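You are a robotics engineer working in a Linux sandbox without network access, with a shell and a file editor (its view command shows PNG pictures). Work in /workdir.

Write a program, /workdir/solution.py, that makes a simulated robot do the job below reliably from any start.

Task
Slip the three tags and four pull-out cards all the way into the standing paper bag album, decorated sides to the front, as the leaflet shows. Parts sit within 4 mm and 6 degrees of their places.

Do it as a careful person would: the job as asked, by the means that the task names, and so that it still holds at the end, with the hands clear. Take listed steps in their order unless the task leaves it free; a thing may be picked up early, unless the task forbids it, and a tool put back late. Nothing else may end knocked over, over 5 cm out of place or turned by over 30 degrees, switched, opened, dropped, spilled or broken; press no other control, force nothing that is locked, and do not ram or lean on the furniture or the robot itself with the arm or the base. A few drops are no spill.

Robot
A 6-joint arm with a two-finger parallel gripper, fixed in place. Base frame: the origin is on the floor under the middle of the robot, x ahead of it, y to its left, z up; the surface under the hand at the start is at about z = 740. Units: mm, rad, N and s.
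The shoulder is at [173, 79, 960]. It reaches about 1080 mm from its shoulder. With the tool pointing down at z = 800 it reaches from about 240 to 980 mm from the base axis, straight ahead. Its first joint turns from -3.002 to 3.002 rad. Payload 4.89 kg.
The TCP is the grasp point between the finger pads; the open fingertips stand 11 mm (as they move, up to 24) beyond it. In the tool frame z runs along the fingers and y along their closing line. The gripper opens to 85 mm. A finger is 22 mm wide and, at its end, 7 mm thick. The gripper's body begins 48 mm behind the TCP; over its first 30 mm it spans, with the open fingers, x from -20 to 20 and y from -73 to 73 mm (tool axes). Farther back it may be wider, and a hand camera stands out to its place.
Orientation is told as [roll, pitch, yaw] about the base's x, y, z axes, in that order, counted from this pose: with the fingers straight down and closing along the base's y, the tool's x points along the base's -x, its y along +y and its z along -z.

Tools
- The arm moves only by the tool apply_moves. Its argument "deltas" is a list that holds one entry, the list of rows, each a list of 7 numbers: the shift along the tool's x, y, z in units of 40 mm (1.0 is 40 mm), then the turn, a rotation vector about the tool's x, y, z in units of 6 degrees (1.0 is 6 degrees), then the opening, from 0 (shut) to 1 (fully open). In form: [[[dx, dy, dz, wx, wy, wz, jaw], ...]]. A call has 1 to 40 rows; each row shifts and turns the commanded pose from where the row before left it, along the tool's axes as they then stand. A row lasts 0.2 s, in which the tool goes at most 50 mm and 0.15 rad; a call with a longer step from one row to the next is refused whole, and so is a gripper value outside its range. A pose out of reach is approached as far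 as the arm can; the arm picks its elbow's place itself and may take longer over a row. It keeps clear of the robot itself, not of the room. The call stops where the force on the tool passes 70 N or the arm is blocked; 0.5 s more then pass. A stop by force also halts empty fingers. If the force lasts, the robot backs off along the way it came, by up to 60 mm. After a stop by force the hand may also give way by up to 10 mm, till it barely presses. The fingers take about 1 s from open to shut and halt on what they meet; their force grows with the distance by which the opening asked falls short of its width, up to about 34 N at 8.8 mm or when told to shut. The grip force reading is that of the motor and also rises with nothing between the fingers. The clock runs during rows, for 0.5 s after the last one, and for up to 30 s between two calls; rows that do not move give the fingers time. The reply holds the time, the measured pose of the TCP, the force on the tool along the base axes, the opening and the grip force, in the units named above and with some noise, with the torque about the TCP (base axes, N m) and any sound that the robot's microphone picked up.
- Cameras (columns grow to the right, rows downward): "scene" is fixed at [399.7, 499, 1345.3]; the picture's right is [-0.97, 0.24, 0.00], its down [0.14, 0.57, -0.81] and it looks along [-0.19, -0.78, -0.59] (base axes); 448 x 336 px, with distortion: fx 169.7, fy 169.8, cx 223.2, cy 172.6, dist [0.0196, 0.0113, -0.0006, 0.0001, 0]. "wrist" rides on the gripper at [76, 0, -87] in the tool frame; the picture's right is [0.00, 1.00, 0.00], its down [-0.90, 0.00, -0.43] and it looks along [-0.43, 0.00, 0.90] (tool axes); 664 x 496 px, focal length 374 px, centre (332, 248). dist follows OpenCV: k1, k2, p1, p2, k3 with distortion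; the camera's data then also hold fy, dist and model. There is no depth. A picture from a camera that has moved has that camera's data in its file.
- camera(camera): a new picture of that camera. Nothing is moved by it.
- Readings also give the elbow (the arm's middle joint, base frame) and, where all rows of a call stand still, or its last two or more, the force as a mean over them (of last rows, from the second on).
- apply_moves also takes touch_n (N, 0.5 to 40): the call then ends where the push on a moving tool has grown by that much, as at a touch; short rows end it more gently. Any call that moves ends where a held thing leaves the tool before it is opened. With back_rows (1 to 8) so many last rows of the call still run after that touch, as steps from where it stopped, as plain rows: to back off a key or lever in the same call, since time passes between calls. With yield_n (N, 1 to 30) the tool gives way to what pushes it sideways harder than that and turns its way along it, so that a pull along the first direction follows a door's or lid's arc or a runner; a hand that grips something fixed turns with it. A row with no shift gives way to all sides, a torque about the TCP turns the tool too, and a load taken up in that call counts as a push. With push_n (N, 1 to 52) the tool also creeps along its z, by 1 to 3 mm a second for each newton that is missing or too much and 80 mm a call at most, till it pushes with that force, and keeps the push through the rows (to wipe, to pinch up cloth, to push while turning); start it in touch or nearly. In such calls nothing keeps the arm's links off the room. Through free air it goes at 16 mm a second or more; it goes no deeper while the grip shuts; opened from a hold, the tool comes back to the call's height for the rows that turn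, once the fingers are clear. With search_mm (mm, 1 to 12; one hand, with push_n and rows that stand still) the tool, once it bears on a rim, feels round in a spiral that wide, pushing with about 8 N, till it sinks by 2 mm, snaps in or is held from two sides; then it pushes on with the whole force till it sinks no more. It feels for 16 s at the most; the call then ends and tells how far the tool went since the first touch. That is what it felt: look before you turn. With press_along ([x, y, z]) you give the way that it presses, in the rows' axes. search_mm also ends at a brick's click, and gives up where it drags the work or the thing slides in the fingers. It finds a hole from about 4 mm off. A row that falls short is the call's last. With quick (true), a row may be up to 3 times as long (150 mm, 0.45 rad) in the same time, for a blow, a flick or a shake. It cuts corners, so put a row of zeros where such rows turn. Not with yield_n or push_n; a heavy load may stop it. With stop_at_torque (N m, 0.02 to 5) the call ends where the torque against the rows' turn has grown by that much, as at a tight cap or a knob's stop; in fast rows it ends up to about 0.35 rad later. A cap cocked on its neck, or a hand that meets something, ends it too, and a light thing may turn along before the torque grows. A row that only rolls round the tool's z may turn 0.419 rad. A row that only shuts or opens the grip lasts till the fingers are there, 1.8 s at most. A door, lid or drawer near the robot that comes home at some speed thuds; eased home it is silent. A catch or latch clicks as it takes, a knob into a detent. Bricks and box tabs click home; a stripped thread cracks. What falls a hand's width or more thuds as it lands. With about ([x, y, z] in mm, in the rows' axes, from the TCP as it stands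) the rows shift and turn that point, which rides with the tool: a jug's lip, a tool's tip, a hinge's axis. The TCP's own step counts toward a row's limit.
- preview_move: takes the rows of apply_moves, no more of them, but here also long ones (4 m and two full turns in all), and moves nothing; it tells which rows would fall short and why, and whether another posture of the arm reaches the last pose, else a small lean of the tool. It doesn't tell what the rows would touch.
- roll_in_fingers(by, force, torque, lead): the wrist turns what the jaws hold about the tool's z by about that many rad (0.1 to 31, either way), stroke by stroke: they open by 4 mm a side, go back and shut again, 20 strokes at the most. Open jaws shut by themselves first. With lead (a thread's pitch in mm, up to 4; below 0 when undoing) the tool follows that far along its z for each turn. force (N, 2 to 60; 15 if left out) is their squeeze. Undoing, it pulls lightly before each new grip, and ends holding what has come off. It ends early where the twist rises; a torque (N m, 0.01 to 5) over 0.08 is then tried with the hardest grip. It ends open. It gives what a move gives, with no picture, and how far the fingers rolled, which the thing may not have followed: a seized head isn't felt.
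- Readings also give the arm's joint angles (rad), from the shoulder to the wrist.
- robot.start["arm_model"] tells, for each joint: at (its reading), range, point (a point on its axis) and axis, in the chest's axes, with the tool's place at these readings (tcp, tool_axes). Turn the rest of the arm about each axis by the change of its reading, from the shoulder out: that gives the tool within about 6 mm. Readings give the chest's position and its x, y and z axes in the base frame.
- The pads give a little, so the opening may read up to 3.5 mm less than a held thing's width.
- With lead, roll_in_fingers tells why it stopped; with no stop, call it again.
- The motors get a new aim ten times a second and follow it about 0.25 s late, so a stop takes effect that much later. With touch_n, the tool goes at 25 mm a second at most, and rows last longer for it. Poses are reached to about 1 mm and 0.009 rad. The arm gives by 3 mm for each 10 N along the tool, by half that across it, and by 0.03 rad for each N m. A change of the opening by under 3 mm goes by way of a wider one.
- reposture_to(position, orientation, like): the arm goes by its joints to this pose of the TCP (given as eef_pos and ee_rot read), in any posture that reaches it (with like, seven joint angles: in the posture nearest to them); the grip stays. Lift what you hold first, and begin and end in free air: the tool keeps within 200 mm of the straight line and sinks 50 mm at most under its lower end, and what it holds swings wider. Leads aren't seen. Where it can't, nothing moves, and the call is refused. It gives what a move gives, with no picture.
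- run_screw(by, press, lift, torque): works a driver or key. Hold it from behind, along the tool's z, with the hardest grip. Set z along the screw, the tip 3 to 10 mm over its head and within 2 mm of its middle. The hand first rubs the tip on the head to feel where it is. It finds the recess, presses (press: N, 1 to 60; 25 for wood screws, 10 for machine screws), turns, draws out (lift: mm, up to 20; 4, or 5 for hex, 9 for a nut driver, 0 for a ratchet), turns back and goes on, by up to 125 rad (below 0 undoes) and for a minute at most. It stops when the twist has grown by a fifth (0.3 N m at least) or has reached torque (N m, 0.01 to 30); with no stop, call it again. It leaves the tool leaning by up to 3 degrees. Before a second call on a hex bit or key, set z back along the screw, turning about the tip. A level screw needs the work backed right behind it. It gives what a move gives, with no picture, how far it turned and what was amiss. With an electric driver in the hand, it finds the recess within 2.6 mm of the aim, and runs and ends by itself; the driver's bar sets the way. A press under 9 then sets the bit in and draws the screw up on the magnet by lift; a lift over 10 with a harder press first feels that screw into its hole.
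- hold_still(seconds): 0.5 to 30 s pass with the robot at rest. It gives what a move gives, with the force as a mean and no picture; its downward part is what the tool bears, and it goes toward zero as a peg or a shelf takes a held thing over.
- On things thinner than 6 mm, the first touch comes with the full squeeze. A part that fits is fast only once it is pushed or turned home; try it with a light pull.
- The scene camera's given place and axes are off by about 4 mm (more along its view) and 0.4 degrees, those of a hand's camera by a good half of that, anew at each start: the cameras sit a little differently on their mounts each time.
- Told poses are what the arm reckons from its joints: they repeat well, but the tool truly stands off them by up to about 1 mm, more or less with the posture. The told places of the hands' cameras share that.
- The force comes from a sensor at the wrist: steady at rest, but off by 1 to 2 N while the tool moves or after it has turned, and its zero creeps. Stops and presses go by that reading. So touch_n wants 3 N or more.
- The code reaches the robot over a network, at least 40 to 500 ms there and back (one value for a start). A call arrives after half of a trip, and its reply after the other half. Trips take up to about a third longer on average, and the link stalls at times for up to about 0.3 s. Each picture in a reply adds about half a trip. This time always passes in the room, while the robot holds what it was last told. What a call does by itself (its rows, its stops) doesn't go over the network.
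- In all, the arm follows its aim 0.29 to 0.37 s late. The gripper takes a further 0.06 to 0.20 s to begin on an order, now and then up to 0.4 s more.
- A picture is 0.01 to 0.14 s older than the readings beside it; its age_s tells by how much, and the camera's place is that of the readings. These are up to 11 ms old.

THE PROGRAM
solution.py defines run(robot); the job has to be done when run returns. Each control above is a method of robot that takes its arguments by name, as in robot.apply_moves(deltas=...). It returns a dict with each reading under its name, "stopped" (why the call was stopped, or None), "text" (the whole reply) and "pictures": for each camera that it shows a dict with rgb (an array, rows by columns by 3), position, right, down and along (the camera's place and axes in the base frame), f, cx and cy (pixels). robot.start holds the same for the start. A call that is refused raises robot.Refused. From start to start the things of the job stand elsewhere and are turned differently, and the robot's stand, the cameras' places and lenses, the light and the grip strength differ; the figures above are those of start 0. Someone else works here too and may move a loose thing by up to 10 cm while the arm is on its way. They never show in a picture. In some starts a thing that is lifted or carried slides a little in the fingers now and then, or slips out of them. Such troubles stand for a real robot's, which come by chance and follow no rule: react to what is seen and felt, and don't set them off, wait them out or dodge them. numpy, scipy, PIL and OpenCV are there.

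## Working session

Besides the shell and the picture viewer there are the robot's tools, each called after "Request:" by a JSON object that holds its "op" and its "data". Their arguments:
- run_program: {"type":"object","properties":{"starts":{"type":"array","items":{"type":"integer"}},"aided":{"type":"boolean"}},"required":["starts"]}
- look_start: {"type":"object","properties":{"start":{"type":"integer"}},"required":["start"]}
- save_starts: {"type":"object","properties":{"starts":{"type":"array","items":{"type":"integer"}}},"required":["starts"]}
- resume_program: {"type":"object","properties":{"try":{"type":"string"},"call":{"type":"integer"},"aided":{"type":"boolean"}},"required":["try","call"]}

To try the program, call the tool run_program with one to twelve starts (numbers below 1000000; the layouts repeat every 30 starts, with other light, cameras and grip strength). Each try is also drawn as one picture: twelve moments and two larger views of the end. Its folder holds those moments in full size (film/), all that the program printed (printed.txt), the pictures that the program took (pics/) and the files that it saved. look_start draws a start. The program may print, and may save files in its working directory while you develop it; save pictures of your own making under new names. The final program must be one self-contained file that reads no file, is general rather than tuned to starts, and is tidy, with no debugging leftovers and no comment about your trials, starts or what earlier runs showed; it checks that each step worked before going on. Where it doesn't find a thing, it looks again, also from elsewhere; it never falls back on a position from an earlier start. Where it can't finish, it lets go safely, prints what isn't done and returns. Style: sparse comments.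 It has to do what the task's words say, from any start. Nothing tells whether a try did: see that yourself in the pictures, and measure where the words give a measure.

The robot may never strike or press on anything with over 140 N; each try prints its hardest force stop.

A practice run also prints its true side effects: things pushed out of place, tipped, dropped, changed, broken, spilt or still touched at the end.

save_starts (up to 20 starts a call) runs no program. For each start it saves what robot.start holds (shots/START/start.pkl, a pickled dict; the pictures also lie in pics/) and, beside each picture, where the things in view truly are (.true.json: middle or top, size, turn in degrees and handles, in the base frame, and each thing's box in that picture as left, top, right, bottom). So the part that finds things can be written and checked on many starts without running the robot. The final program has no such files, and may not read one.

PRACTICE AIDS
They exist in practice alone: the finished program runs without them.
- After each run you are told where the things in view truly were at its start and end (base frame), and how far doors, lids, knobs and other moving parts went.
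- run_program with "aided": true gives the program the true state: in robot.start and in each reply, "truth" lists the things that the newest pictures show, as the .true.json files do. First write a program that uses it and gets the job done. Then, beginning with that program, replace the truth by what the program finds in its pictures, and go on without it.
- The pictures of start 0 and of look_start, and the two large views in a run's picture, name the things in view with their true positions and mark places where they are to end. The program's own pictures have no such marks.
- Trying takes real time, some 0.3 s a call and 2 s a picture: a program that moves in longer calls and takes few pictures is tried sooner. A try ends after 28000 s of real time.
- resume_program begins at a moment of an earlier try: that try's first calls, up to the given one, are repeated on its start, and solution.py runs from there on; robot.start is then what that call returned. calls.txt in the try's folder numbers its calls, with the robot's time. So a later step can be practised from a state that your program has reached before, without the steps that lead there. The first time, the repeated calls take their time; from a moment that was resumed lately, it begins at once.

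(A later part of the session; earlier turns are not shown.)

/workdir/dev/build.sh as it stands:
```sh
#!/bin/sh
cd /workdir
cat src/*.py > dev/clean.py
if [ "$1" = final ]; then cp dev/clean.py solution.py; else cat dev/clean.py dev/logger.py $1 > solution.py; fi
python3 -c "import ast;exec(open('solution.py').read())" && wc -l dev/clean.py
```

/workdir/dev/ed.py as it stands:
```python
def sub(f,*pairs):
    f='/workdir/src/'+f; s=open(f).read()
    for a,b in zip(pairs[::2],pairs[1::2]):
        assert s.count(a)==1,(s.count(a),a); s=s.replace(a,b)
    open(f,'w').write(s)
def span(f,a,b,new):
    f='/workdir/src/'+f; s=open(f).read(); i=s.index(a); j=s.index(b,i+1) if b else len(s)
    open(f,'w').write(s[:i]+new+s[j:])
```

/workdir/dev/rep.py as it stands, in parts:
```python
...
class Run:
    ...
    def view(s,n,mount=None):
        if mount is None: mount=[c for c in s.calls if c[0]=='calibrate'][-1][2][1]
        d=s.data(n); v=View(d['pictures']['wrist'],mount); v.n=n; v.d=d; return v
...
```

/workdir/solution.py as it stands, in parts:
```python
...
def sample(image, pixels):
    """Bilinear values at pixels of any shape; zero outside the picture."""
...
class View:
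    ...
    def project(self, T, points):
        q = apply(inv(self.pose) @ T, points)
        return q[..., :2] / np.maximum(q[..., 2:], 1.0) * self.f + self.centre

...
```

```bash
cd /workdir && sed -n 860,1344p solution.py; awk 'length>110{print FILENAME": "FNR": "$0}' solution.py
```

```text
def free_pinches(kind, T, furniture):
    """The ways to pinch a fallen part that touch nothing else, the best first."""
    for pinch in sorted([*edge_pinches(kind, T), *face_pinches(kind, T)], key=lambda pinch: pinch.cost):
        if handy(pinch.tool):
            points = apply(pinch.tool, hand_points(round(pinch.width + PINCH_GAP)))
            if not collides(points + 4 * pinch.off, furniture):
                yield pinch


def access(kind, T, furniture):
    """A measure of how well the fingers could get at a part's neck."""
    neck = apply(T, (kind.neck[0], 0, np.mean(kind.neck[2])))
    room = min(np.linalg.norm(apply(B, apply(inv(B), neck).clip(-1, 1)) - neck) for B in furniture)
    return room + 30 * len(list(islice(free_pinches(kind, T, furniture), 2)))


def pushed(T, spot, shift):
    """Where a part gets to as a spot on its edge is pushed along the ground."""
    lever = (spot - apply(T, MIDDLE)) * (1 - UP)
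    turn = np.degrees(np.cross(lever, shift)[2] / (lever @ lever + 36 ** 2))
    return frame(*spot + shift, rz=turn) @ frame(*-spot) @ T


def nudges(kind, T, furniture):
    """Spots on a fallen part's edge with the shifts that would free it, the best first.

    A part that stands is drawn over by its top; else it is pushed, short of where it would jam.
    """
    side, core = upper_side(T), MIDDLE + 0.92 * (face_points(kind, 6) - MIDDLE)
    rated = []
    for a, b in apply(T, rim(kind, 16)):
        spot, inward = (a + b) / 2, np.cross(T[:3, 1], b - a) / np.linalg.norm(b - a)
        if side[2] < 0.25 and inward[2] < -0.8:
            rated += [(np.inf, spot, 55 * way_out * (1 - UP), True) for way_out in (side, -side)
                      if way_out[2] > -0.08]
        for angle in (-20, 0, 20) if abs(inward[2]) < 0.5 else ():
            for length in (20, 32, 44, 56):
                shift = length * apply(frame(rz=angle), inward * (1 - UP))
                end = pushed(T, spot, shift)
                if (np.any(np.abs(apply(end, MIDDLE)[:2]) > MAT_HALF - 30)
                        or collides(apply(end, core) + 4 * (side + UP), furniture)):
                    break
                rated.append((access(kind, end, furniture), spot, shift, False))
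    return [entry[1:] for entry in sorted(rated, key=lambda entry: -entry[0])]


def free_nudges(kind, T, furniture):
    """Poses of the shut hand from which it can make such a shift and touch nothing else.

    Only a corner of the fingertips catches an edge that lies flat on the ground.
    """
    points, floor = hand_points(0), min(0, apply(T, rim(kind, 12))[..., 2].min())
    for spot, shift, on_top in nudges(kind, T, furniture):
        along = shift / np.linalg.norm(shift)
        depth = 0 if on_top else min(12, spot[2] - floor)
        grounded = spot[2] - depth < 3
        for lean, tip, turn in product((0, 18, -18, -32, 32), (20, -20, 33, -33, 0), (0, 90, -90, 180)):
            tool = frame(rz=np.degrees(np.arctan2(along[1], along[0]))) @ hand(0, 0, 0, turn, tip, lean)
            if not handy(tool) or grounded and depth < 8 and (lean < 0 or tip == 0):
                continue
            tips = apply(tool, points[points[:, 2] > 7])
            foot = tips[tips[:, 2] < tips[:, 2].min() + 0.5].mean(axis=0)
            gap = 0 if on_top else 4 + max((tips[tips[:, 2] < foot[2] + depth + 3] - foot) @ along)
            tool[:3, 3] = spot - gap * along - depth * UP - foot
            start = apply(tool, points) + 3 * UP
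            if not collides(start, furniture + part_boxes(kind, T)):
                if not any(collides(start + t * shift, furniture) for t in (1, 0.75, 0.5, 0.25)):
                    yield tool, shift, grounded
                    break


AROUND_PART = 32.0
RESTING = frame(-130, -80, 1, rz=-90) @ frame(rx=-90)

# Heights over the mat: of the empty hand, and of a held part's foot on its way and at the album.
CRUISE, LOW, CARRY = 220.0, 60.0, 178.0

# Offsets from the middle of a slot's mouth, tried in turn.
AIMS = [(0, 0.4), (0, 1.0), (1.3, 0.6), (-1.3, 0.6), (0, 1.8), (2.6, 0.8), (-2.6, 0.8)]

# Where to look from: the lookouts are in the base frame, the rest over the board.
OVERVIEW = hand(0, -85, 350, -90)
OVER_ALBUM = hand(0, 100, 300, -90, -12)
CALIBRATION = [hand(0, -140, 260, -90, 20), hand(0, -40, 230, -90, -25), hand(20, -70, 230, -170),
               hand(-120, -70, 230, -45), hand(60, -70, 230, 0, 0, -20), hand(40, -70, 230, 0, 0, 20)]
SURVEY = [hand(220, -40, 300, -90, -16), hand(150, 95, 260, -180), OVER_ALBUM, hand(-170, 95, 270),
          hand(-220, -40, 300, -90, -16), hand(0, -90, 300, -90, -8)]
LOOKOUTS = [frame(x, y, MAT_HEIGHT, rz=-90) @ hand(0, 0, 400, -90)
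            for x, y in [(560, 0), (560, -250), (560, 250), (400, 0), (720, 0)]]


def before(slot, x, away):
    """A pose from which to look at the front of what stands in a slot."""
    return slot.frame @ hand(x, -away, CRUISE - slot.frame[2, 3], tip=10 + away / 11)


class Job:
    def __init__(self, robot):
        self.arm = Arm(robot)
        self.board = None
        self.album = ALBUM
        self.stands = {}
        self.left = list(PARTS)
        self.held = None

    def find_board(self):
        """Looks round till two pictures agree on where the board is."""
        arm = self.arm
        for lookout in [None] + LOOKOUTS:
            if lookout is not None:
                arm.move((lookout, 40))
            guess = search_board(arm.look())[0]
            for _ in range(3):
                if guess is None or guess[0, 1] < 0.5 or not arm.move((guess @ OVERVIEW, 40)):
                    break
                view = arm.look()
                found, score = search_board(view)
                if found is not None and score > 0.4 and near(found, guess, 15, 3):
                    self.board = track_board(view, found, (5, 5, 5, 0.3, 0.3, 1), (6, 3))
                    if self.board is not None:
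                        return view
                guess = found
        raise Trouble("the board was not found")

    def calibrate_camera(self):
        for _ in range(3):
            views = [self.find_board()]
            for pose in CALIBRATION:
                self.arm.move((self.board @ pose, 40))
                views.append(self.arm.look())
            result = calibrate(views, self.board)
            if result is not None:
                self.board, self.arm.mount = result
                return
        raise Trouble("the camera's pictures of the board do not agree")

    def look(self):
        """A picture in which the board has been followed; None if it has left its place."""
        view = self.arm.look()
        board = track_board(view, self.board)
        if board is None:
            return None
        self.board = board
        return view

    def look_from(self, pose):
        """A picture from a pose over the board, wherever the board has got to."""
        for _ in range(3):
            self.arm.travel(self.board @ pose)
            view = self.look()
            if view is not None:
                return view
            self.rise(350)
            self.find_board()
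        raise Trouble("the board's grid cannot be followed")

    def rise(self, height, stride=20):
        gain = MAT_HEIGHT + height - self.arm.pose[2, 3]
        if gain > 0:
            self.arm.move((frame(z=gain) @ self.arm.pose, stride))

    def slot(self, part):
        slot = part.kind.slot
        return slot._replace(frame=self.album @ PAGES[part.page] @ slot.frame)

    def measure_album(self):
        for shift in (0, -20, 20):
            view = self.look_from(frame(shift, shift / 2) @ OVER_ALBUM)
            album, seen = fit_album(view, self.board @ ALBUM)
            if seen > 0.5:
                self.album = inv(self.board) @ album
                return
            self.find_board()
        raise Trouble("the album does not stand in its feet")

    def sort_parts(self, kind):
        """Tells by their colours which part is in which stand."""
        parts = [part for part in PARTS if part.kind is kind]
        middle = np.mean([stand.frame for stand in kind.stands], axis=0)
        view = self.look_from(middle @ hand(-20, -130, 330, tip=22))
        colours = np.array([patch_colour(view, self.board @ stand.frame, kind) for stand in kind.stands])
        order = linear_sum_assignment([tint_gap(colours, part.tint) for part in parts])[1]
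        self.stands.update({part.name: kind.stands[i] for part, i in zip(parts, order)})

    def find_in(self, slot, part, far=110):
        """Where the part stands on the floor of a slot, by two pictures that agree; else None.

        With every other picture taken from far, they also tell its height.
        """
        play = np.degrees(2.0 / slot.mouth)
        tops = [], []
        for i, (side, away) in enumerate([(0, 110), (45, far), (-35, 110), (-10, far)]):
            view = self.look_from(before(slot, part.kind.grip[0] - 20 + side, away))
            found = fit_part(view, self.board @ slot.frame, slot.mouth, part, (3, 1.2, 0, play, 0, 0))
            if found is not None:
                top = apply(inv(self.board @ slot.frame) @ found, part.kind.patch) - part.kind.patch
                for other in tops[1 - i % 2]:
                    if abs(top[0] - other[0]) < 2 and abs(top[1] - other[1]) < 4:
                        return slot.frame @ frame((top[0] + other[0]) / 2)
                tops[i % 2].append(top)
        return None

    def seated(self, part):
        return self.find_in(self.slot(part), part, far=220) is not None

    def take(self, part, place):
        """Draws the part out of its stand; whether it is held."""
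        arm = self.arm
        x, _, z = part.kind.grip
        grip = place @ hand(x, 0, z + FINGERTIP)
        arm.release(AROUND_PART, wait=False)
        arm.travel(self.board @ frame(z=85) @ grip)
        if self.look() is None or not arm.move((self.board @ grip, 5), touch_n=5):
            return False
        arm.grip(THICKNESS)
        self.look()
        off = between(self.board @ grip, arm.pose)
        self.held = frame(-off[0], 0, -off[2], ry=-off[4]) @ inv(grip) @ place
        if arm.holding:
            arm.move((frame(z=30) @ arm.pose, 10), (frame(z=LOW) @ arm.pose, 20))
        return arm.holding

    def clear(self, part, route):
        """Whether the hand and the held part touch nothing on a route of tool poses over the board."""
        half = part.kind.corner[0] + 6
        sheet = lattice(np.linspace(-half, half, 18), (-4, 0, 4), np.arange(-6, 110, 6))
        points = np.r_[hand_points(self.arm.reading["opening"]), apply(self.held, sheet)]
        furniture = self.furniture(part)
        return not any(collides(apply(T, points) - (0, 0, 8), furniture)
                       for a, b in zip(route, route[1:]) for T in way(a, b, 12))

    def bring(self, part, place):
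        """Takes the part from its stand to its page, low over the bare mat where a fall does no harm."""
        x, y, page = place[0, 3], min(place[1, 3], 0), self.slot(part).frame[0, 3]
        row = [self.stands[other.name].frame[1, 3] for other in self.left if other.kind is part.kind]
        tip = 10 if min(row) < place[1, 3] < max(row) else 0
        beside = x - np.sign(x) * (2 * part.kind.corner[0] + 15)
        spots = [place, frame(x, y, rx=tip), frame(beside, y, rx=tip), frame(page, part.kind.lane, rx=-12)]
        for height in (LOW, CARRY):
            route = [frame(z=height) @ spot @ inv(self.held) for spot in spots]
            if self.clear(part, route):
                break
        self.arm.travel(*self.board @ route, self.board @ frame(z=CARRY - height) @ route[-1])

    def in_grip(self, part, above):
        """The present frame in the tool of a part held by its faces; None if it is gone."""
        arm = self.arm
        view = self.look_from(above @ frame(y=-40) @ inv(self.held))
        if not arm.holding:
            return None
        trimming = max(0.0, arm.reading["opening"] - THICKNESS)
        return inv(arm.pose) @ fit_held(view, arm.pose @ frame(y=-trimming / 2) @ self.held, part)

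    def in_pinch(self, part, above):
        """The same for a part held by its edges, which is seen against several backgrounds."""
        arm, views = self.arm, []
        self.carry(part, above @ frame(y=-160) @ inv(self.held))
        for y in (-160, -100, -40):
            arm.travel(self.board @ above @ frame(y=y) @ inv(self.held))
            views.append(self.look() or arm.look())
            views[-1].told = inv(arm.pose) @ views[-1].told
        return fit_pinched(views, self.held, part) if arm.holding else None

    def insert(self, part, slot):
        """Lowers the held part into a slot as far as the fingers allow; False if it does not go in."""
        arm = self.arm
        high = CARRY - slot.frame[2, 3]
        by_edges = arm.reading["opening"] > 10
        berth, top = (max(slot.berth, 1.5), slot.top + 20) if by_edges else (slot.berth, slot.top + 2.5)

        def at(x, y, z):
            return self.board @ slot.frame @ frame(x, y, z) @ inv(held)

        for dx, dy in AIMS:
            held = (self.in_pinch if by_edges else self.in_grip)(part, slot.frame @ frame(z=high))
            if held is None:
                return False
            arm.move((at(0, -40, high - 15), 15), (at(dx, -berth, high - 15), 15),
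                     (at(dx, -berth, high - 30), 5))
            if self.look() is None and not by_edges:
                continue
            clear = arm.holding and arm.move((at(dx, -berth, slot.wall + 9), 3), touch_n=3)
            if clear and (self.look() is not None or by_edges) and arm.holding:
                clear = arm.move((at(dx, -berth, slot.wall - 2), 1.5),
                                 (at(dx, dy + by_edges, max(slot.mouth + 2, slot.wall - 15)), 1.5),
                                 (at(dx, dy + by_edges, slot.mouth - 8), 1.2), touch_n=3)
                if clear:
                    self.look()
                    end = max(-4, top - apply(inv(held), (0, 0, FINGERTIP))[2])
                    arm.move((at(dx / 2, 0, end + 5), 5), (at(dx / 2, 0, end), 1.2), touch_n=3.5)
                    if between(self.board @ slot.frame, arm.pose @ held)[2] < max(end + 5, slot.mouth - 20):
                        return True
            if not arm.holding:
                return False
            self.rise(at(0, 0, high - 15)[2, 3] - MAT_HEIGHT, 8)
        return False

    def let_go(self):
        arm = self.arm
        if arm.gripping:
            arm.release(arm.reading["opening"] + 7.5)
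        self.rise(CRUISE, 15)
        arm.release(WIDEST, wait=False)

    def furniture(self, part):
        """All that stands round while this part is on its way."""
        return furniture_boxes(self.album, [
            (other.kind, (self.stands[other.name] if other in self.left else self.slot(other)).frame)
            for other in PARTS if other is not part])

    def carry(self, part, goal):
        """Takes the held part to a tool pose over the board, no higher than need be."""
        start = inv(self.board) @ self.arm.pose
        for lift in range(25, 300, 45):
            route = [frame(z=lift) @ start, frame(z=max(0, start[2, 3] + lift - goal[2, 3])) @ goal]
            if self.clear(part, route):
                break
        self.arm.travel(*self.board @ route, self.board @ goal)

    def lay_down(self, part):
        """Lays the held part on the bare mat, face up if it can, and lets go."""
        arm, held = self.arm, self.held
        points = hand_points(arm.reading["opening"])
        corners = apply(held, np.insert(part.kind.outline, 1, 0, axis=1))
        for spin, face, slope in lattice((0, 45, -45, 90, -90, 135, -135, 180), (0, 180), (0, 30, 60)):
            tool = RESTING @ frame(rx=slope) @ frame(ry=spin) @ frame(rz=face) @ frame(*-MIDDLE) @ inv(held)
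            lowest = [apply(tool, p)[:, 2].min() for p in (points, corners)]
            if handy(tool) and lowest[0] > lowest[1] - 5:
                break
        tool = frame(z=1 - min(lowest)) @ tool
        self.carry(part, frame(z=25) @ tool)
        if arm.holding:
            arm.move((self.board @ tool, 3), touch_n=3)
        self.let_go()

    def seek(self, part):
        """The frame on the board of a part that is neither in its stand nor in the album."""
        slots = self.slot(part), self.stands[part.name]
        for shift in (frame(), frame(40, -60, 30), frame(-60, 30, 60)):
            views = []
            for pose in SURVEY + [before(slot, -20, 170) for slot in slots]:
                views.append(self.look_from(shift @ pose))
                views[-1].told = inv(self.board) @ views[-1].told
            T = find_stray(views, self.furniture(part), part, slots)
            if T is not None:
                return T
        raise Trouble(f"the {part.name} is nowhere to be seen")

    def hover(self, tool, off, opening):
        """Goes high over a pose; False if the arm could not lift a part from there."""
        self.arm.release(opening, wait=False)
        return self.arm.move((self.board @ frame(*12 * off[:2], max(170, CRUISE - tool[2, 3])) @ tool, 40))

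    def feel_down(self, tool, off):
        """Goes down to a pose and on till it touches; False if something is in the way."""
        def at(height):
            return self.board @ frame(*height * off) @ tool

        if not self.arm.move((at(12), 5), touch_n=5):
            return False
        self.arm.look()
        self.arm.move((at(4), 2), (at(-3), 0.7), touch_n=3)
        return True

    def pinch_up(self, pinch, side):
        """Shuts on a fallen part and eases it off what it rests on; whether it is held."""
        arm = self.arm
        if not self.feel_down(pinch.tool, pinch.off):
            return False
        arm.grip(pinch.width)
        if not arm.holding or arm.reading["opening"] > pinch.width + 3:
            return False
        arm.move((frame(*self.board[:3, :3] @ (10 * side[2] * side + 3 * UP)) @ arm.pose, 4))
        return arm.holding

    def nudge(self, part, T, skip):
        """Shifts a fallen part out of a tight place; False if there is no way to."""
        arm = self.arm
        for tool, shift, grounded in islice(free_nudges(part.kind, T, self.furniture(part)), skip, skip + 6):
            if self.hover(tool, UP, 0):
                if self.feel_down(tool, UP):
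                    press = dict(push_n=4, press_along=(-arm.pose[2, :3]).tolist()) if grounded else {}
                    arm.move((frame(*self.board[:3, :3] @ shift) @ arm.pose, 3), touch_n=12, **press)
                self.let_go()
                return True
        return False

    def pick_up(self, part):
        """Gets a fallen part into a hold from which it can go in, laying it out anew if need be."""
        misses, nudged = 0, []
        for _ in range(16):
            T = self.seek(part)
            pinches = list(islice(free_pinches(part.kind, T, self.furniture(part)), 12))
            pinches = pinches[misses // 2:] + pinches[:misses // 2]
            pinch = next((p for p in pinches if self.hover(p.tool, p.off, p.width + PINCH_GAP)), None)
            repeats = sum(near(T, earlier, 8, 8) for earlier in nudged)
            if (pinch is None or misses > 2) and self.nudge(part, T, 4 * repeats):
                misses, nudged = 0, nudged + [T]
                continue
            if pinch is None:
                raise Trouble(f"the {part.name} lies where the fingers cannot get at it")
            self.held = inv(pinch.tool) @ T
            if not self.pinch_up(pinch, upper_side(T)):
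                misses += 1
                self.let_go()
            elif pinch.ready:
                return
            else:
                misses = 0
                self.lay_down(part)
        raise Trouble(f"the {part.name} cannot be picked up")

    def press_home(self, part, slot):
        """Pushes a part that may have stuck on its way down with the shut fingertips."""
        top = max(z for _, z in part.kind.outline)
        tool = self.board @ slot.frame @ hand(part.kind.patch[0], 0, top + FINGERTIP, -90)
        self.arm.release(0, wait=False)
        self.arm.travel(frame(z=75) @ tool)
        self.arm.move((frame(z=0.5) @ tool, 3), touch_n=4)
        self.let_go()

    def put_in(self, part):
        """Puts the part into the album if it is still held; whether it then sits in its place."""
        slot = self.slot(part)
        inserted = self.arm.holding and self.insert(part, slot)
        if self.arm.holding and not inserted:
            self.lay_down(part)
            return False
        self.let_go()
        if self.seated(part):
            return True
        if inserted:
            self.press_home(part, slot)
        return inserted and self.seated(part)

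    def place(self, part):
        """Gets a part into the album from wherever it is; whether it had to be picked up."""
        fallen = False
        for _ in range(8):
            self.measure_album()
            place = self.find_in(self.stands[part.name], part)
            if place is None:
                fallen = True
                self.pick_up(part)
            elif self.take(part, place):
                self.bring(part, place)
            if self.put_in(part):
                return fallen
        raise Trouble(f"the {part.name} does not go in")

    def fill_album(self):
        for _ in range(2 * len(PARTS)):
            fallen = self.place(self.left[0])
            self.left.pop(0)
            if fallen:
                self.left = [part for part in PARTS if part in self.left or not self.seated(part)]
            if not self.left:
                return
        raise Trouble("the parts do not stay in the album")

    def withdraw(self):
        """Puts down what may still be in the hand and gets clear."""
        arm = self.arm
        if arm.holding:
            with suppress(Trouble):
                self.lay_down(self.left[0])
        if arm.holding:
            arm.move((frame(z=MAT_HEIGHT + FINGERTIP - arm.pose[2, 3]) @ arm.pose, 4), touch_n=3)
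        self.let_go()
        self.rise(350)


def run(robot):
    job = Job(robot)
    try:
        job.calibrate_camera()
        for kind in (CARD, TAG):
            job.sort_parts(kind)
        job.fill_album()
        print("All tags and cards are in the album.")
    except (Trouble, robot.Refused) as trouble:
        print(f"Stopped: {trouble}. Not in the album: {', '.join(part.name for part in job.left)}.")
    with suppress(Trouble, robot.Refused):
        job.withdraw()
solution.py: 625:     weight = np.mean([sample(vote, view.project(np.eye(4), spots)) for view, vote in zip(views, votes)], axis=0)
```

```bash
cd /workdir && python3 - <<'E'
exec(open('dev/ed.py').read())
sub('src/c_tray.py','''    weight = np.mean([sample(vote, view.project(np.eye(4), spots)) for view, vote in zip(views, votes)], axis=0)
    weight = np.maximum(weight, 1e-3) ** 3
''','''    weight = [sample(vote, view.project(np.eye(4), spots)) for view, vote in zip(views, votes)]
    weight = np.maximum(np.mean(weight, axis=0), 1e-3) ** 3
''')
E
dev/build.sh final; awk 'length>110' solution.py | wc -l; cp -r src src_v32; ls
```

```text
1344 dev/clean.py
1
dev
pics
runs
shots
solution.py
src
src_v15
src_v24
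src_v26
src_v30
src_v32
start0Traceback (most recent call last):
  File "<stdin>", line 2, in <module>
  File "<string>", line 2, in sub
FileNotFoundError: [Errno 2] No such file or directory: '/workdir/src/src/c_tray.py'
```

Request:
{"op": "run_program", "data": {"starts": [101,102,103,104,105,106,107,108,109,110,111,112]}}

```text
start 101: the program ran to its end; ended at 446 s after 218 calls; force stops 0; side effects: none; picture: runs/032_start101/film.png
truly, at the start (base frame, mm): floral pull-out middle [711.0, 255.0, 823.0], turned -90.0 degrees; fern pull-out middle [575.0, 255.0, 823.0], turned -90.0 degrees; dotted pull-out middle [779.0, 255.0, 823.0], turned -90.0 degrees; striped pull-out middle [643.0, 255.0, 823.0], turned -90.0 degrees; lace bookmark middle [583.0, -285.0, 810.0], turned -90.0 degrees; daisy bookmark middle [734.0, -285.0, 810.0], turned -90.0 degrees; button bookmark middle [659.0, -285.0, 810.0], turned -90.0 degrees; zigzag bag album middle [733.0, -20.0, 816.0], turned -90.0 degrees; pocket project board middle [680.0, -20.0, 759.0], turned -90.0 degrees
truly, at the end (base frame, mm): floral pull-out middle [735.0, 132.0, 827.0], turned -72.0 degrees; fern pull-out middle [734.0, 29.0, 827.0], turned -108.0 degrees; dotted pull-out middle [736.0, -69.0, 827.0], turned -72.0 degrees; striped pull-out middle [735.0, -168.0, 827.0], turned -108.0 degrees; lace bookmark middle [722.0, 147.0, 842.0], turned -72.0 degrees; daisy bookmark middle [734.0, 51.0, 842.0], turned -107.0 degrees; button bookmark middle [723.0, -52.0, 842.0], turned -72.0 degrees; zigzag bag album middle [733.0, -19.0, 816.0], turned -90.0 degrees; pocket project board middle [680.0, -20.0, 759.0], turned -90.0 degrees
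All tags and cards are in the album.

start 102: the program ran to its end; ended at 417 s after 219 calls; force stops 0; side effects: none; picture: runs/032_start102/film.png
truly, at the start (base frame, mm): floral pull-out middle [661.0, 205.0, 823.0], turned -90.0 degrees; fern pull-out middle [525.0, 205.0, 823.0], turned -90.0 degrees; dotted pull-out middle [729.0, 205.0, 823.0], turned -90.0 degrees; striped pull-out middle [593.0, 205.0, 823.0], turned -90.0 degrees; lace bookmark middle [533.0, -335.0, 810.0], turned -90.0 degrees; daisy bookmark middle [683.0, -335.0, 810.0], turned -90.0 degrees; button bookmark middle [609.0, -335.0, 810.0], turned -90.0 degrees; zigzag bag album middle [683.0, -70.0, 816.0], turned -90.0 degrees; pocket project board middle [630.0, -70.0, 759.0], turned -90.0 degrees; album pocket leaflet middle [916.0, -8.0, 873.0], turned -89.0 degrees
truly, at the end (base frame, mm): floral pull-out middle [685.0, 80.0, 827.0], turned -72.0 degrees; fern pull-out middle [685.0, -20.0, 827.0], turned -108.0 degrees; dotted pull-out middle [686.0, -119.0, 827.0], turned -72.0 degrees; striped pull-out middle [686.0, -219.0, 827.0], turned -108.0 degrees; lace bookmark middle [671.0, 96.0, 842.0], turned -72.0 degrees; daisy bookmark middle [685.0, 0.0, 842.0], turned -108.0 degrees; button bookmark middle [673.0, -103.0, 842.0], turned -72.0 degrees; zigzag bag album middle [683.0, -70.0, 816.0], turned -90.0 degrees; pocket project board middle [630.0, -70.0, 759.0], turned -90.0 degrees
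All tags and cards are in the album.

start 103: the program ran to its end; ended at 754 s after 346 calls; force stops 0; side effects: none; picture: runs/032_start103/film.png
truly, at the start (base frame, mm): floral pull-out middle [661.0, 205.0, 823.0], turned -90.0 degrees; fern pull-out middle [525.0, 205.0, 823.0], turned -90.0 degrees; dotted pull-out middle [729.0, 205.0, 823.0], turned -90.0 degrees; striped pull-out middle [593.0, 205.0, 823.0], turned -90.0 degrees; lace bookmark middle [533.0, -335.0, 810.0], turned -90.0 degrees; daisy bookmark middle [683.0, -335.0, 810.0], turned -90.0 degrees; button bookmark middle [609.0, -335.0, 810.0], turned -90.0 degrees; zigzag bag album middle [683.0, -70.0, 816.0], turned -90.0 degrees; pocket project board middle [630.0, -70.0, 759.0], turned -90.0 degrees; album pocket leaflet middle [920.0, -99.0, 873.0], turned -89.0 degrees
truly, at the end (base frame, mm): floral pull-out middle [685.0, 81.0, 827.0], turned -72.0 degrees; fern pull-out middle [685.0, -19.0, 827.0], turned -108.0 degrees; dotted pull-out middle [685.0, -120.0, 827.0], turned -71.0 degrees; striped pull-out middle [685.0, -218.0, 827.0], turned -108.0 degrees; lace bookmark middle [672.0, 96.0, 842.0], turned -72.0 degrees; daisy bookmark middle [684.0, 1.0, 842.0], turned -108.0 degrees; button bookmark middle [673.0, -103.0, 842.0], turned -73.0 degrees; zigzag bag album middle [683.0, -70.0, 816.0], turned -90.0 degrees; pocket project board middle [630.0, -70.0, 759.0], turned -90.0 degrees
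All tags and cards are in the album.

start 104: the program ran to its end; ended at 471 s after 219 calls; force stops 0; side effects: none; picture: runs/032_start104/film.png
truly, at the start (base frame, mm): floral pull-out middle [661.0, 205.0, 823.0], turned -90.0 degrees; fern pull-out middle [525.0, 205.0, 823.0], turned -90.0 degrees; dotted pull-out middle [729.0, 205.0, 823.0], turned -90.0 degrees; striped pull-out middle [593.0, 205.0, 823.0], turned -90.0 degrees; daisy bookmark middle [683.0, -335.0, 810.0], turned -90.0 degrees; button bookmark middle [609.0, -335.0, 810.0], turned -90.0 degrees; zigzag bag album middle [683.0, -70.0, 816.0], turned -90.0 degrees; pocket project board middle [630.0, -70.0, 759.0], turned -90.0 degrees; album pocket leaflet middle [926.0, -111.0, 873.0], turned -90.0 degrees
truly, at the end (base frame, mm): floral pull-out middle [685.0, 78.0, 827.0], turned -72.0 degrees; fern pull-out middle [684.0, -21.0, 827.0], turned -108.0 degrees; dotted pull-out middle [685.0, -118.0, 827.0], turned -72.0 degrees; striped pull-out middle [685.0, -220.0, 827.0], turned -108.0 degrees; lace bookmark middle [672.0, 96.0, 842.0], turned -72.0 degrees; daisy bookmark middle [685.0, 0.0, 842.0], turned -108.0 degrees; button bookmark middle [672.0, -103.0, 842.0], turned -72.0 degrees; zigzag bag album middle [683.0, -70.0, 816.0], turned -90.0 degrees; pocket project board middle [630.0, -70.0, 759.0], turned -90.0 degrees
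All tags and cards are in the album.

start 105: the program ran to its end; ended at 1095 s after 421 calls; force stops 0; side effects: none; picture: runs/032_start105/film.png
truly, at the start (base frame, mm): floral pull-out middle [711.0, 205.0, 823.0], turned -90.0 degrees; fern pull-out middle [575.0, 205.0, 823.0], turned -90.0 degrees; dotted pull-out middle [779.0, 205.0, 823.0], turned -90.0 degrees; striped pull-out middle [643.0, 205.0, 823.0], turned -90.0 degrees; lace bookmark middle [583.0, -335.0, 810.0], turned -90.0 degrees; daisy bookmark middle [733.0, -335.0, 810.0], turned -90.0 degrees; button bookmark middle [659.0, -335.0, 810.0], turned -90.0 degrees
truly, at the end (base frame, mm): floral pull-out middle [736.0, 79.0, 827.0], turned -72.0 degrees; fern pull-out middle [735.0, -20.0, 827.0], turned -108.0 degrees; dotted pull-out middle [735.0, -119.0, 827.0], turned -72.0 degrees; striped pull-out middle [735.0, -219.0, 827.0], turned -108.0 degrees; lace bookmark middle [724.0, 96.0, 842.0], turned -72.0 degrees; daisy bookmark middle [734.0, 3.0, 842.0], turned -108.0 degrees; button bookmark middle [723.0, -103.0, 842.0], turned -72.0 degrees; zigzag bag album middle [733.0, -69.0, 816.0], turned -90.0 degrees; pocket project board middle [680.0, -70.0, 759.0], turned -90.0 degrees
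All tags and cards are in the album.

start 106: the program ran to its end; ended at 742 s after 334 calls; force stops 0; side effects: none; picture: runs/032_start106/film.png
truly, at the start (base frame, mm): floral pull-out middle [661.0, 155.0, 823.0], turned -90.0 degrees; fern pull-out middle [525.0, 155.0, 823.0], turned -90.0 degrees; dotted pull-out middle [729.0, 155.0, 823.0], turned -90.0 degrees; striped pull-out middle [593.0, 155.0, 823.0], turned -90.0 degrees; lace bookmark middle [533.0, -385.0, 810.0], turned -90.0 degrees; daisy bookmark middle [684.0, -385.0, 810.0], turned -90.0 degrees; button bookmark middle [609.0, -385.0, 810.0], turned -90.0 degrees
truly, at the end (base frame, mm): floral pull-out middle [685.0, 30.0, 827.0], turned -72.0 degrees; fern pull-out middle [685.0, -72.0, 827.0], turned -108.0 degrees; dotted pull-out middle [685.0, -171.0, 827.0], turned -72.0 degrees; striped pull-out middle [685.0, -271.0, 827.0], turned -108.0 degrees; lace bookmark middle [672.0, 46.0, 842.0], turned -72.0 degrees; daisy bookmark middle [686.0, -50.0, 842.0], turned -108.0 degrees; button bookmark middle [673.0, -154.0, 842.0], turned -73.0 degrees; zigzag bag album middle [683.0, -120.0, 816.0], turned -90.0 degrees; pocket project board middle [630.0, -120.0, 759.0], turned -90.0 degrees
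All tags and cards are in the album.

start 107: the program ran to its end; ended at 401 s after 228 calls; force stops 0; side effects: none; picture: runs/032_start107/film.png
truly, at the start (base frame, mm): floral pull-out middle [661.0, 205.0, 823.0], turned -90.0 degrees; fern pull-out middle [525.0, 205.0, 823.0], turned -90.0 degrees; dotted pull-out middle [729.0, 205.0, 823.0], turned -90.0 degrees; striped pull-out middle [593.0, 205.0, 823.0], turned -90.0 degrees; lace bookmark middle [533.0, -335.0, 810.0], turned -90.0 degrees; daisy bookmark middle [684.0, -335.0, 810.0], turned -90.0 degrees; button bookmark middle [609.0, -335.0, 810.0], turned -90.0 degrees; zigzag bag album middle [683.0, -70.0, 816.0], turned -90.0 degrees; pocket project board middle [630.0, -70.0, 759.0], turned -90.0 degrees
truly, at the end (base frame, mm): floral pull-out middle [686.0, 80.0, 827.0], turned -72.0 degrees; fern pull-out middle [685.0, -20.0, 827.0], turned -108.0 degrees; dotted pull-out middle [686.0, -120.0, 827.0], turned -72.0 degrees; striped pull-out middle [685.0, -220.0, 827.0], turned -108.0 degrees; lace bookmark middle [672.0, 95.0, 842.0], turned -72.0 degrees; daisy bookmark middle [685.0, 0.0, 842.0], turned -108.0 degrees; button bookmark middle [672.0, -104.0, 842.0], turned -72.0 degrees; zigzag bag album middle [683.0, -70.0, 816.0], turned -90.0 degrees; pocket project board middle [630.0, -70.0, 759.0], turned -90.0 degrees
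All tags and cards are in the album.

start 108: the program ran to its end; ended at 420 s after 226 calls; force stops 0; side effects: none; picture: runs/032_start108/film.png
truly, at the start (base frame, mm): floral pull-out middle [661.0, 105.0, 823.0], turned -90.0 degrees; fern pull-out middle [525.0, 105.0, 823.0], turned -90.0 degrees; dotted pull-out middle [729.0, 105.0, 823.0], turned -90.0 degrees; striped pull-out middle [593.0, 105.0, 823.0], turned -90.0 degrees; lace bookmark middle [533.0, -435.0, 810.0], turned -90.0 degrees; daisy bookmark middle [684.0, -435.0, 810.0], turned -90.0 degrees; button bookmark middle [609.0, -435.0, 810.0], turned -90.0 degrees; zigzag bag album middle [683.0, -170.0, 816.0], turned -90.0 degrees; pocket project board middle [630.0, -170.0, 759.0], turned -90.0 degrees
truly, at the end (base frame, mm): floral pull-out middle [686.0, -22.0, 827.0], turned -72.0 degrees; fern pull-out middle [685.0, -121.0, 827.0], turned -108.0 degrees; dotted pull-out middle [686.0, -221.0, 827.0], turned -72.0 degrees; striped pull-out middle [686.0, -320.0, 827.0], turned -108.0 degrees; lace bookmark middle [673.0, -6.0, 842.0], turned -72.0 degrees; daisy bookmark middle [686.0, -99.0, 842.0], turned -108.0 degrees; button bookmark middle [674.0, -204.0, 842.0], turned -71.0 degrees; zigzag bag album middle [683.0, -170.0, 816.0], turned -90.0 degrees; pocket project board middle [630.0, -170.0, 759.0], turned -90.0 degrees
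All tags and cards are in the album.

start 109: the program ran to its end; ended at 415 s after 219 calls; force stops 0; side effects: none; picture: runs/032_start109/film.png
truly, at the start (base frame, mm): floral pull-out middle [661.0, 205.0, 823.0], turned -90.0 degrees; fern pull-out middle [525.0, 205.0, 823.0], turned -90.0 degrees; dotted pull-out middle [729.0, 205.0, 823.0], turned -90.0 degrees; striped pull-out middle [593.0, 205.0, 823.0], turned -90.0 degrees; lace bookmark middle [533.0, -335.0, 810.0], turned -90.0 degrees; daisy bookmark middle [684.0, -335.0, 810.0], turned -90.0 degrees; button bookmark middle [609.0, -335.0, 810.0], turned -90.0 degrees
truly, at the end (base frame, mm): floral pull-out middle [686.0, 78.0, 827.0], turned -72.0 degrees; fern pull-out middle [685.0, -20.0, 827.0], turned -108.0 degrees; dotted pull-out middle [686.0, -120.0, 827.0], turned -72.0 degrees; striped pull-out middle [686.0, -219.0, 827.0], turned -108.0 degrees; lace bookmark middle [672.0, 95.0, 842.0], turned -72.0 degrees; daisy bookmark middle [685.0, 0.0, 842.0], turned -108.0 degrees; button bookmark middle [673.0, -103.0, 842.0], turned -72.0 degrees; zigzag bag album middle [683.0, -70.0, 816.0], turned -90.0 degrees; pocket project board middle [630.0, -70.0, 759.0], turned -90.0 degrees
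All tags and cards are in the album.

start 110: the program ran to its end; ended at 458 s after 251 calls; force stops 0; side effects: none; picture: runs/032_start110/film.png
truly, at the start (base frame, mm): floral pull-out middle [661.0, 205.0, 823.0], turned -90.0 degrees; fern pull-out middle [525.0, 205.0, 823.0], turned -90.0 degrees; dotted pull-out middle [729.0, 205.0, 823.0], turned -90.0 degrees; striped pull-out middle [593.0, 205.0, 823.0], turned -90.0 degrees; lace bookmark middle [533.0, -335.0, 810.0], turned -90.0 degrees; daisy bookmark middle [684.0, -335.0, 810.0], turned -90.0 degrees; button bookmark middle [609.0, -335.0, 810.0], turned -90.0 degrees
truly, at the end (base frame, mm): floral pull-out middle [686.0, 80.0, 827.0], turned -72.0 degrees; fern pull-out middle [685.0, -21.0, 827.0], turned -108.0 degrees; dotted pull-out middle [687.0, -120.0, 827.0], turned -72.0 degrees; striped pull-out middle [685.0, -220.0, 827.0], turned -108.0 degrees; lace bookmark middle [673.0, 94.0, 842.0], turned -72.0 degrees; daisy bookmark middle [686.0, 0.0, 842.0], turned -108.0 degrees; button bookmark middle [673.0, -103.0, 842.0], turned -72.0 degrees; zigzag bag album middle [683.0, -70.0, 816.0], turned -90.0 degrees; pocket project board middle [630.0, -70.0, 759.0], turned -90.0 degrees
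All tags and cards are in the album.

start 111: the program ran to its end; ended at 403 s after 219 calls; force stops 0; side effects: none; picture: runs/032_start111/film.png
truly, at the start (base frame, mm): floral pull-out middle [711.0, 155.0, 823.0], turned -90.0 degrees; fern pull-out middle [575.0, 155.0, 823.0], turned -90.0 degrees; dotted pull-out middle [779.0, 155.0, 823.0], turned -90.0 degrees; striped pull-out middle [643.0, 155.0, 823.0], turned -90.0 degrees; lace bookmark middle [583.0, -385.0, 810.0], turned -90.0 degrees; daisy bookmark middle [734.0, -385.0, 810.0], turned -90.0 degrees; button bookmark middle [659.0, -385.0, 810.0], turned -90.0 degrees; zigzag bag album middle [733.0, -120.0, 816.0], turned -90.0 degrees; pocket project board middle [680.0, -120.0, 759.0], turned -90.0 degrees
truly, at the end (base frame, mm): floral pull-out middle [735.0, 28.0, 827.0], turned -72.0 degrees; fern pull-out middle [735.0, -71.0, 827.0], turned -107.0 degrees; dotted pull-out middle [735.0, -170.0, 827.0], turned -72.0 degrees; striped pull-out middle [736.0, -271.0, 827.0], turned -108.0 degrees; lace bookmark middle [722.0, 45.0, 842.0], turned -72.0 degrees; daisy bookmark middle [735.0, -49.0, 842.0], turned -107.0 degrees; button bookmark middle [723.0, -153.0, 842.0], turned -72.0 degrees; zigzag bag album middle [733.0, -120.0, 816.0], turned -90.0 degrees; pocket project board middle [680.0, -120.0, 759.0], turned -90.0 degrees
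All tags and cards are in the album.

start 112: the program ran to its end; ended at 1177 s after 539 calls; force stops 0; side effects: none; picture: runs/032_start112/film.png
truly, at the start (base frame, mm): floral pull-out middle [761.0, 155.0, 823.0], turned -90.0 degrees; fern pull-out middle [625.0, 155.0, 823.0], turned -90.0 degrees; dotted pull-out middle [829.0, 155.0, 823.0], turned -90.0 degrees; striped pull-out middle [693.0, 155.0, 823.0], turned -90.0 degrees; lace bookmark middle [633.0, -385.0, 810.0], turned -90.0 degrees; daisy bookmark middle [784.0, -385.0, 810.0], turned -90.0 degrees; button bookmark middle [709.0, -385.0, 810.0], turned -90.0 degrees
truly, at the end (base frame, mm): floral pull-out middle [785.0, 29.0, 827.0], turned -72.0 degrees; fern pull-out middle [786.0, -69.0, 827.0], turned -108.0 degrees; dotted pull-out middle [786.0, -171.0, 827.0], turned -72.0 degrees; striped pull-out middle [786.0, -271.0, 827.0], turned -108.0 degrees; lace bookmark middle [772.0, 45.0, 842.0], turned -72.0 degrees; daisy bookmark middle [784.0, -48.0, 842.0], turned -108.0 degrees; button bookmark middle [773.0, -154.0, 842.0], turned -73.0 degrees; zigzag bag album middle [783.0, -120.0, 816.0], turned -90.0 degrees; pocket project board middle [730.0, -120.0, 759.0], turned -90.0 degrees
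All tags and cards are in the album.
```

View /workdir/runs/032_start105/film.png

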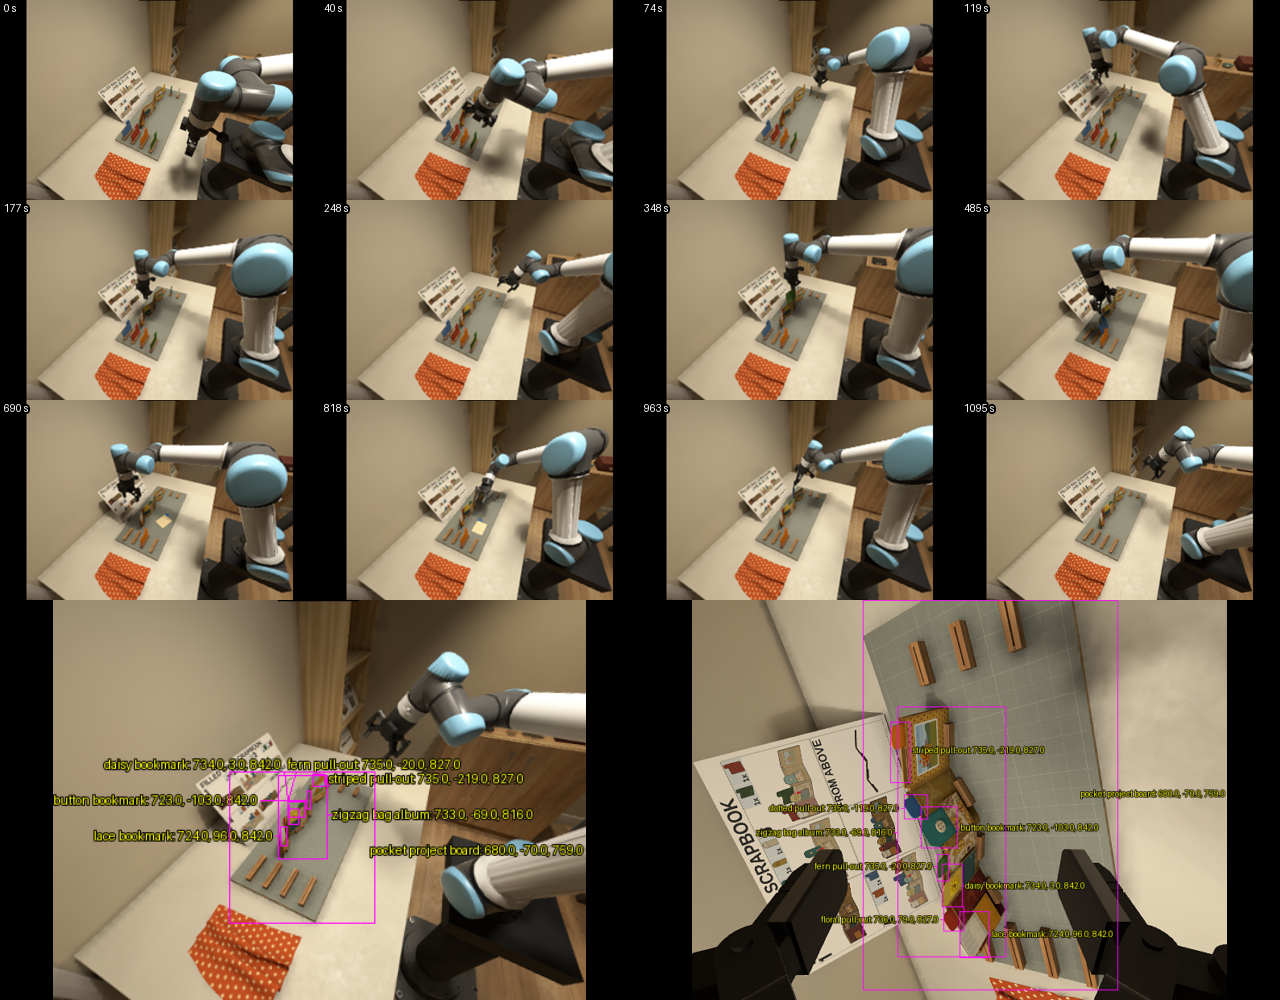

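```bash
cd /workdir; cat dev/ed.py; cat dev/logger.py; ls runs/032_start105 runs/032_start105/film; head -c 1500 runs/032_start105/calls.txt; ls shots | head -3; cat shots/0/pics/*wrist*.true.json | head -c 3000
```

```text
def sub(f,*pairs):
    f='/workdir/src/'+f; s=open(f).read()
    for a,b in zip(pairs[::2],pairs[1::2]):
        assert s.count(a)==1,(s.count(a),a); s=s.replace(a,b)
    open(f,'w').write(s)
def span(f,a,b,new):
    f='/workdir/src/'+f; s=open(f).read(); i=s.index(a); j=s.index(b,i+1) if b else len(s)
    open(f,'w').write(s[:i]+new+s[j:])


# ---- development logging ----
import pickle, time as _time, traceback
np.set_printoptions(suppress=True, precision=2, linewidth=200)
_L = dict(n=0, truth=None, t=0, f=None)
def _log(*a):
    if _L['f'] is None: _L['f'] = open('log.txt', 'w')
    print(f"{_L['t']:6.1f} #{_L['n']-1}", *a, file=_L['f'], flush=True)
def _short(x):
    if isinstance(x, np.ndarray) and x.shape == (4, 4): return between(np.eye(4), x)
    if isinstance(x, View): return 'view'
    if isinstance(x, Part): return x.name
    if isinstance(x, Kind): return 'TAG' if x is TAG else 'CARD'
    if isinstance(x, tuple): return [_short(y) for y in x]
    if isinstance(x, (float, np.floating)): return round(float(x), 3)
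    return x
_CALLS = []
def _keep(x):
    if isinstance(x, View): return ('view', x.n, x.mount, x.told)
    if isinstance(x, Part): return ('part', x.name)
    if isinstance(x, Kind): return ('kind', _short(x))
    if callable(x): return None
    if isinstance(x, Slot): return tuple(x)
    if isinstance(x, list): return [_keep(y) for y in x]
    return x
def _wrap(name, show):
    f = globals()[name]
    def g(*a, **k):
        r = f(*a, **k)
        _CALLS.append((name, [_keep(x) for x in ((a[0], np.eye(4), *a[1:3]) if name == "find_stray" else a)], r))
        if show: _log(name, show(a, r))
        return r
    globals()[name] = g
_wrap('search_board', lambda a, r: _short(r))
_wrap('track_board', lambda a, r: None if r is None else between(a[1], r))
_wrap('calibrate', lambda a, r: _short(r))
_wrap('fit_edges', lambda a, r: (between(a[1], r[0]), round(r[1], 2)))
_wrap('fit_album', None)
_wrap('fit_part', lambda a, r: (a[3].name, None if r is None else round(float(tint_gap(patch_colour(a[0], r, a[3].kind), a[3].tint)), 2)))
_wrap('find_corner', lambda a, r: r)
_wrap('fit_held', lambda a, r: between(a[1], r))
_wrap("find_stray", lambda a, r: None if r is None else (a[2].name, apply(r, (0, 0, 52)), 'up' if r[2, 1] < 0 else 'DOWN', 'tilt', round(np.degrees(np.arccos(abs(r[2, 1])))), 'top', round(np.degrees(np.arctan2(r[1, 2], r[0, 2])))))
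def _method(cls, name):
    f = getattr(cls, name)
    def g(self, *a, **k):
        _log('>>', name, *[_short(x) for x in a if isinstance(x, (Part, Kind))])
        r = f(self, *a, **k)
        _log('<<', name, _short(r))
        return r
    setattr(cls, name, g)
for _n in ('find_board', 'find_in', 'take', 'insert', 'place', 'pick_up', 'pinch_up', 'lay_down', 'nudge', 'press_home'):
    _method(Job, _n)
_wrap('fit_pinched', lambda a, r: np.full(6, 99.) if r is None else between(a[1], r))
_look = Arm.look
def _look2(self):
    before = self.pose.copy()
    v = _look(self); v.n = _L['n'] - 1
    _CALLS.append(('look', [v.n], (self.pose.copy(), before)))
    _log('look off', between(before, self.pose))
    return v
Arm.look = _look2
class _Robot:
    def __init__(s, r): s.r = r; s.start = r.start; s.Refused = r.Refused; s.last = r.start
    def __getattr__(s, n): return getattr(s.r, n)
    def camera(s, camera):
        r = s.r.camera(camera=camera)
        d = {k: v for k, v in s.last.items() if k != 'pictures'}
        d['truth'] = r.get('truth'); d['pictures'] = r['pictures']
        pickle.dump(d, open(f"v{_L['n']:03d}.pkl", 'wb')); _L['n'] += 1
        return r
    def apply_moves(s, deltas, **k):
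        was = s.last['opening']
        r = s.last = s.r.apply_moves(deltas=deltas, **k); _L['t'] = r['time']
        extra = [l for l in r['text'].split('\n') if l.split(':')[0] not in ('time', 'eef_pos', 'ee_rot', 'force', 'mean force', 'wrist_torque', 'opening', 'grip_force', 'joint angles', 'elbow', 'chest position', 'chest axes', "joints allow a turn about the tool's z of")]
        _log('move', len(deltas[0]), k, r['eef_pos'], 'F', r['force'], 'T', r['wrist_torque'], 'open', r['opening'], [e[:70] for e in extra], 'SLIPPED' if 0.7 < was < 6 and r['opening'] <= 0.7 else '')
        return r
_run = run
def run(robot):
    try:
        _run(_Robot(robot))
    except Exception:
        print(traceback.format_exc()[-600:])
    pickle.dump(_CALLS, open('fcalls.pkl', 'wb'))
runs/032_start105:
calls.txt
film
film.png
pics
printed.txt
solution.py

runs/032_start105/film:
00_0s.png
01_40s.png
02_74s.png
03_119s.png
04_177s.png
05_248s.png
06_348s.png
07_485s.png
08_690s.png
09_818s.png
10_963s.png
11_1095s.png
1 0.3 s camera
2 5.2 s apply_moves
3 5.9 s camera
4 10.2 s apply_moves
5 10.7 s camera
6 13.5 s apply_moves
7 14.0 s camera
8 18.5 s apply_moves
9 19.0 s camera
10 23.8 s apply_moves
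11 24.5 s camera
12 27.9 s apply_moves
13 28.4 s camera
14 31.3 s apply_moves
15 31.8 s camera
16 40.1 s apply_moves
17 40.6 s camera
18 45.2 s apply_moves
19 45.7 s camera
20 50.5 s apply_moves
21 51.0 s camera
22 55.9 s apply_moves
23 56.5 s camera
24 58.7 s apply_moves
25 59.2 s camera
26 61.8 s apply_moves
27 62.3 s camera
28 67.7 s apply_moves
29 70.0 s apply_moves
30 70.6 s camera
31 73.5 s apply_moves
32 78.3 s apply_moves
33 80.5 s apply_moves
34 80.9 s camera
35 84.4 s apply_moves
36 85.0 s camera
37 88.7 s apply_moves
38 89.3 s camera
39 98.9 s apply_moves
40 100.2 s apply_moves
41 100.7 s camera
42 103.9 s apply_moves
43 105.6 s apply_moves
44 108.2 s apply_moves
45 110.1 s apply_moves
46 110.7 s camera
47 113.1 s apply_moves
48 113.6 s camera
49 118.9 s apply_moves
50 119.4 s camera
51 124.1 s apply_moves
52 124.6 s camera
53 126.9 s apply_moves
54 127.4 s camera
55 130.0 s apply_moves
56 130.6 s camera
57 136.0 s apply_moves
58 138.2 s apply_moves
59 138.7 s camera
60 141.6 s apply_moves
61 146.3 s apply_moves
62 148.5 s apply_moves
63 149.1 s camera
64 152.3 s apply_moves
65 152.8 s camera
66 156.6 s apply_moves
67 157.1 s camera
68 166.7 s apply_moves
69 168.1 s apply_moves
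70 168.7 s camera
71 172.6 s apply_moves
72 174.1 s apply_moves
73 176.7 s apply_moves
74 178.8 s apply_moves0
1
10
{"time_s": 0.0, "things": [{"name": "floral pull-out", "centre": [661.0, 205.0, 823.0], "size": [87.0, 130.0, 2.0], "yaw": -90.0, "tilt": 90, "foot_top_z": [758.0, 888.0], "box": [596, 324, 664, 379]}, {"name": "fern pull-out", "centre": [525.0, 205.0, 823.0], "size": [87.0, 130.0, 2.0], "yaw": -90.0, "tilt": 90, "foot_top_z": [758.0, 888.0], "box": [626, 242, 664, 265]}, {"name": "dotted pull-out", "centre": [729.0, 205.0, 823.0], "size": [87.0, 130.0, 2.0], "yaw": -90.0, "tilt": 90, "foot_top_z": [758.0, 888.0], "box": [602, 359, 664, 418]}, {"name": "striped pull-out", "centre": [593.0, 205.0, 823.0], "size": [87.0, 130.0, 2.0], "yaw": -90.0, "tilt": 90, "foot_top_z": [758.0, 888.0], "box": [610, 285, 664, 326]}, {"name": "lace bookmark", "centre": [533.0, -335.0, 810.0], "size": [47.0, 104.0, 4.0], "yaw": -90.0, "tilt": 91, "foot_top_z": [758.0, 862.0], "box": [230, 249, 278, 281]}, {"name": "daisy bookmark", "centre": [684.0, -335.0, 810.0], "size": [47.0, 104.0, 3.0], "yaw": -90.0, "tilt": 91, "foot_top_z": [758.0, 862.0], "box": [243, 337, 284, 379]}, {"name": "button bookmark", "centre": [609.0, -335.0, 810.0], "size": [47.0, 104.0, 4.0], "yaw": -90.0, "tilt": 90, "foot_top_z": [758.0, 862.0], "box": [237, 296, 281, 334]}]}
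```

```bash
cd /workdir && python3 - <<'E'
exec(open('dev/ed.py').read())
sub('c_tray.py','''    weight = np.mean([sample(vote, view.project(np.eye(4), spots)) for view, vote in zip(views, votes)], axis=0)
    weight = np.maximum(weight, 1e-3) ** 3
''','''    weight = [sample(vote, view.project(np.eye(4), spots)) for view, vote in zip(views, votes)]
    weight = np.maximum(np.mean(weight, axis=0), 1e-3) ** 3
''')
E
cat src/*.py > dev/clean.py; ls runs/032_start105/pics | head -5; ls runs/032_start105/pics | wc -l; cat runs/032_start105/pics/$(ls runs/032_start105/pics | grep json | sed -n 3p)
```

```text
000_scene.json
000_scene.png
000_wrist.json
000_wrist.png
001_wrist.json
344
{"position": [299.4, 247.2, 1149.4], "right": [-0.0007, 1.0, 0.0003], "down": [0.9024, 0.0004, 0.431], "along": [0.431, 0.0005, -0.9024], "f": 374.5, "cx": 332.0, "cy": 248.0, "age_s": 0.047}
```

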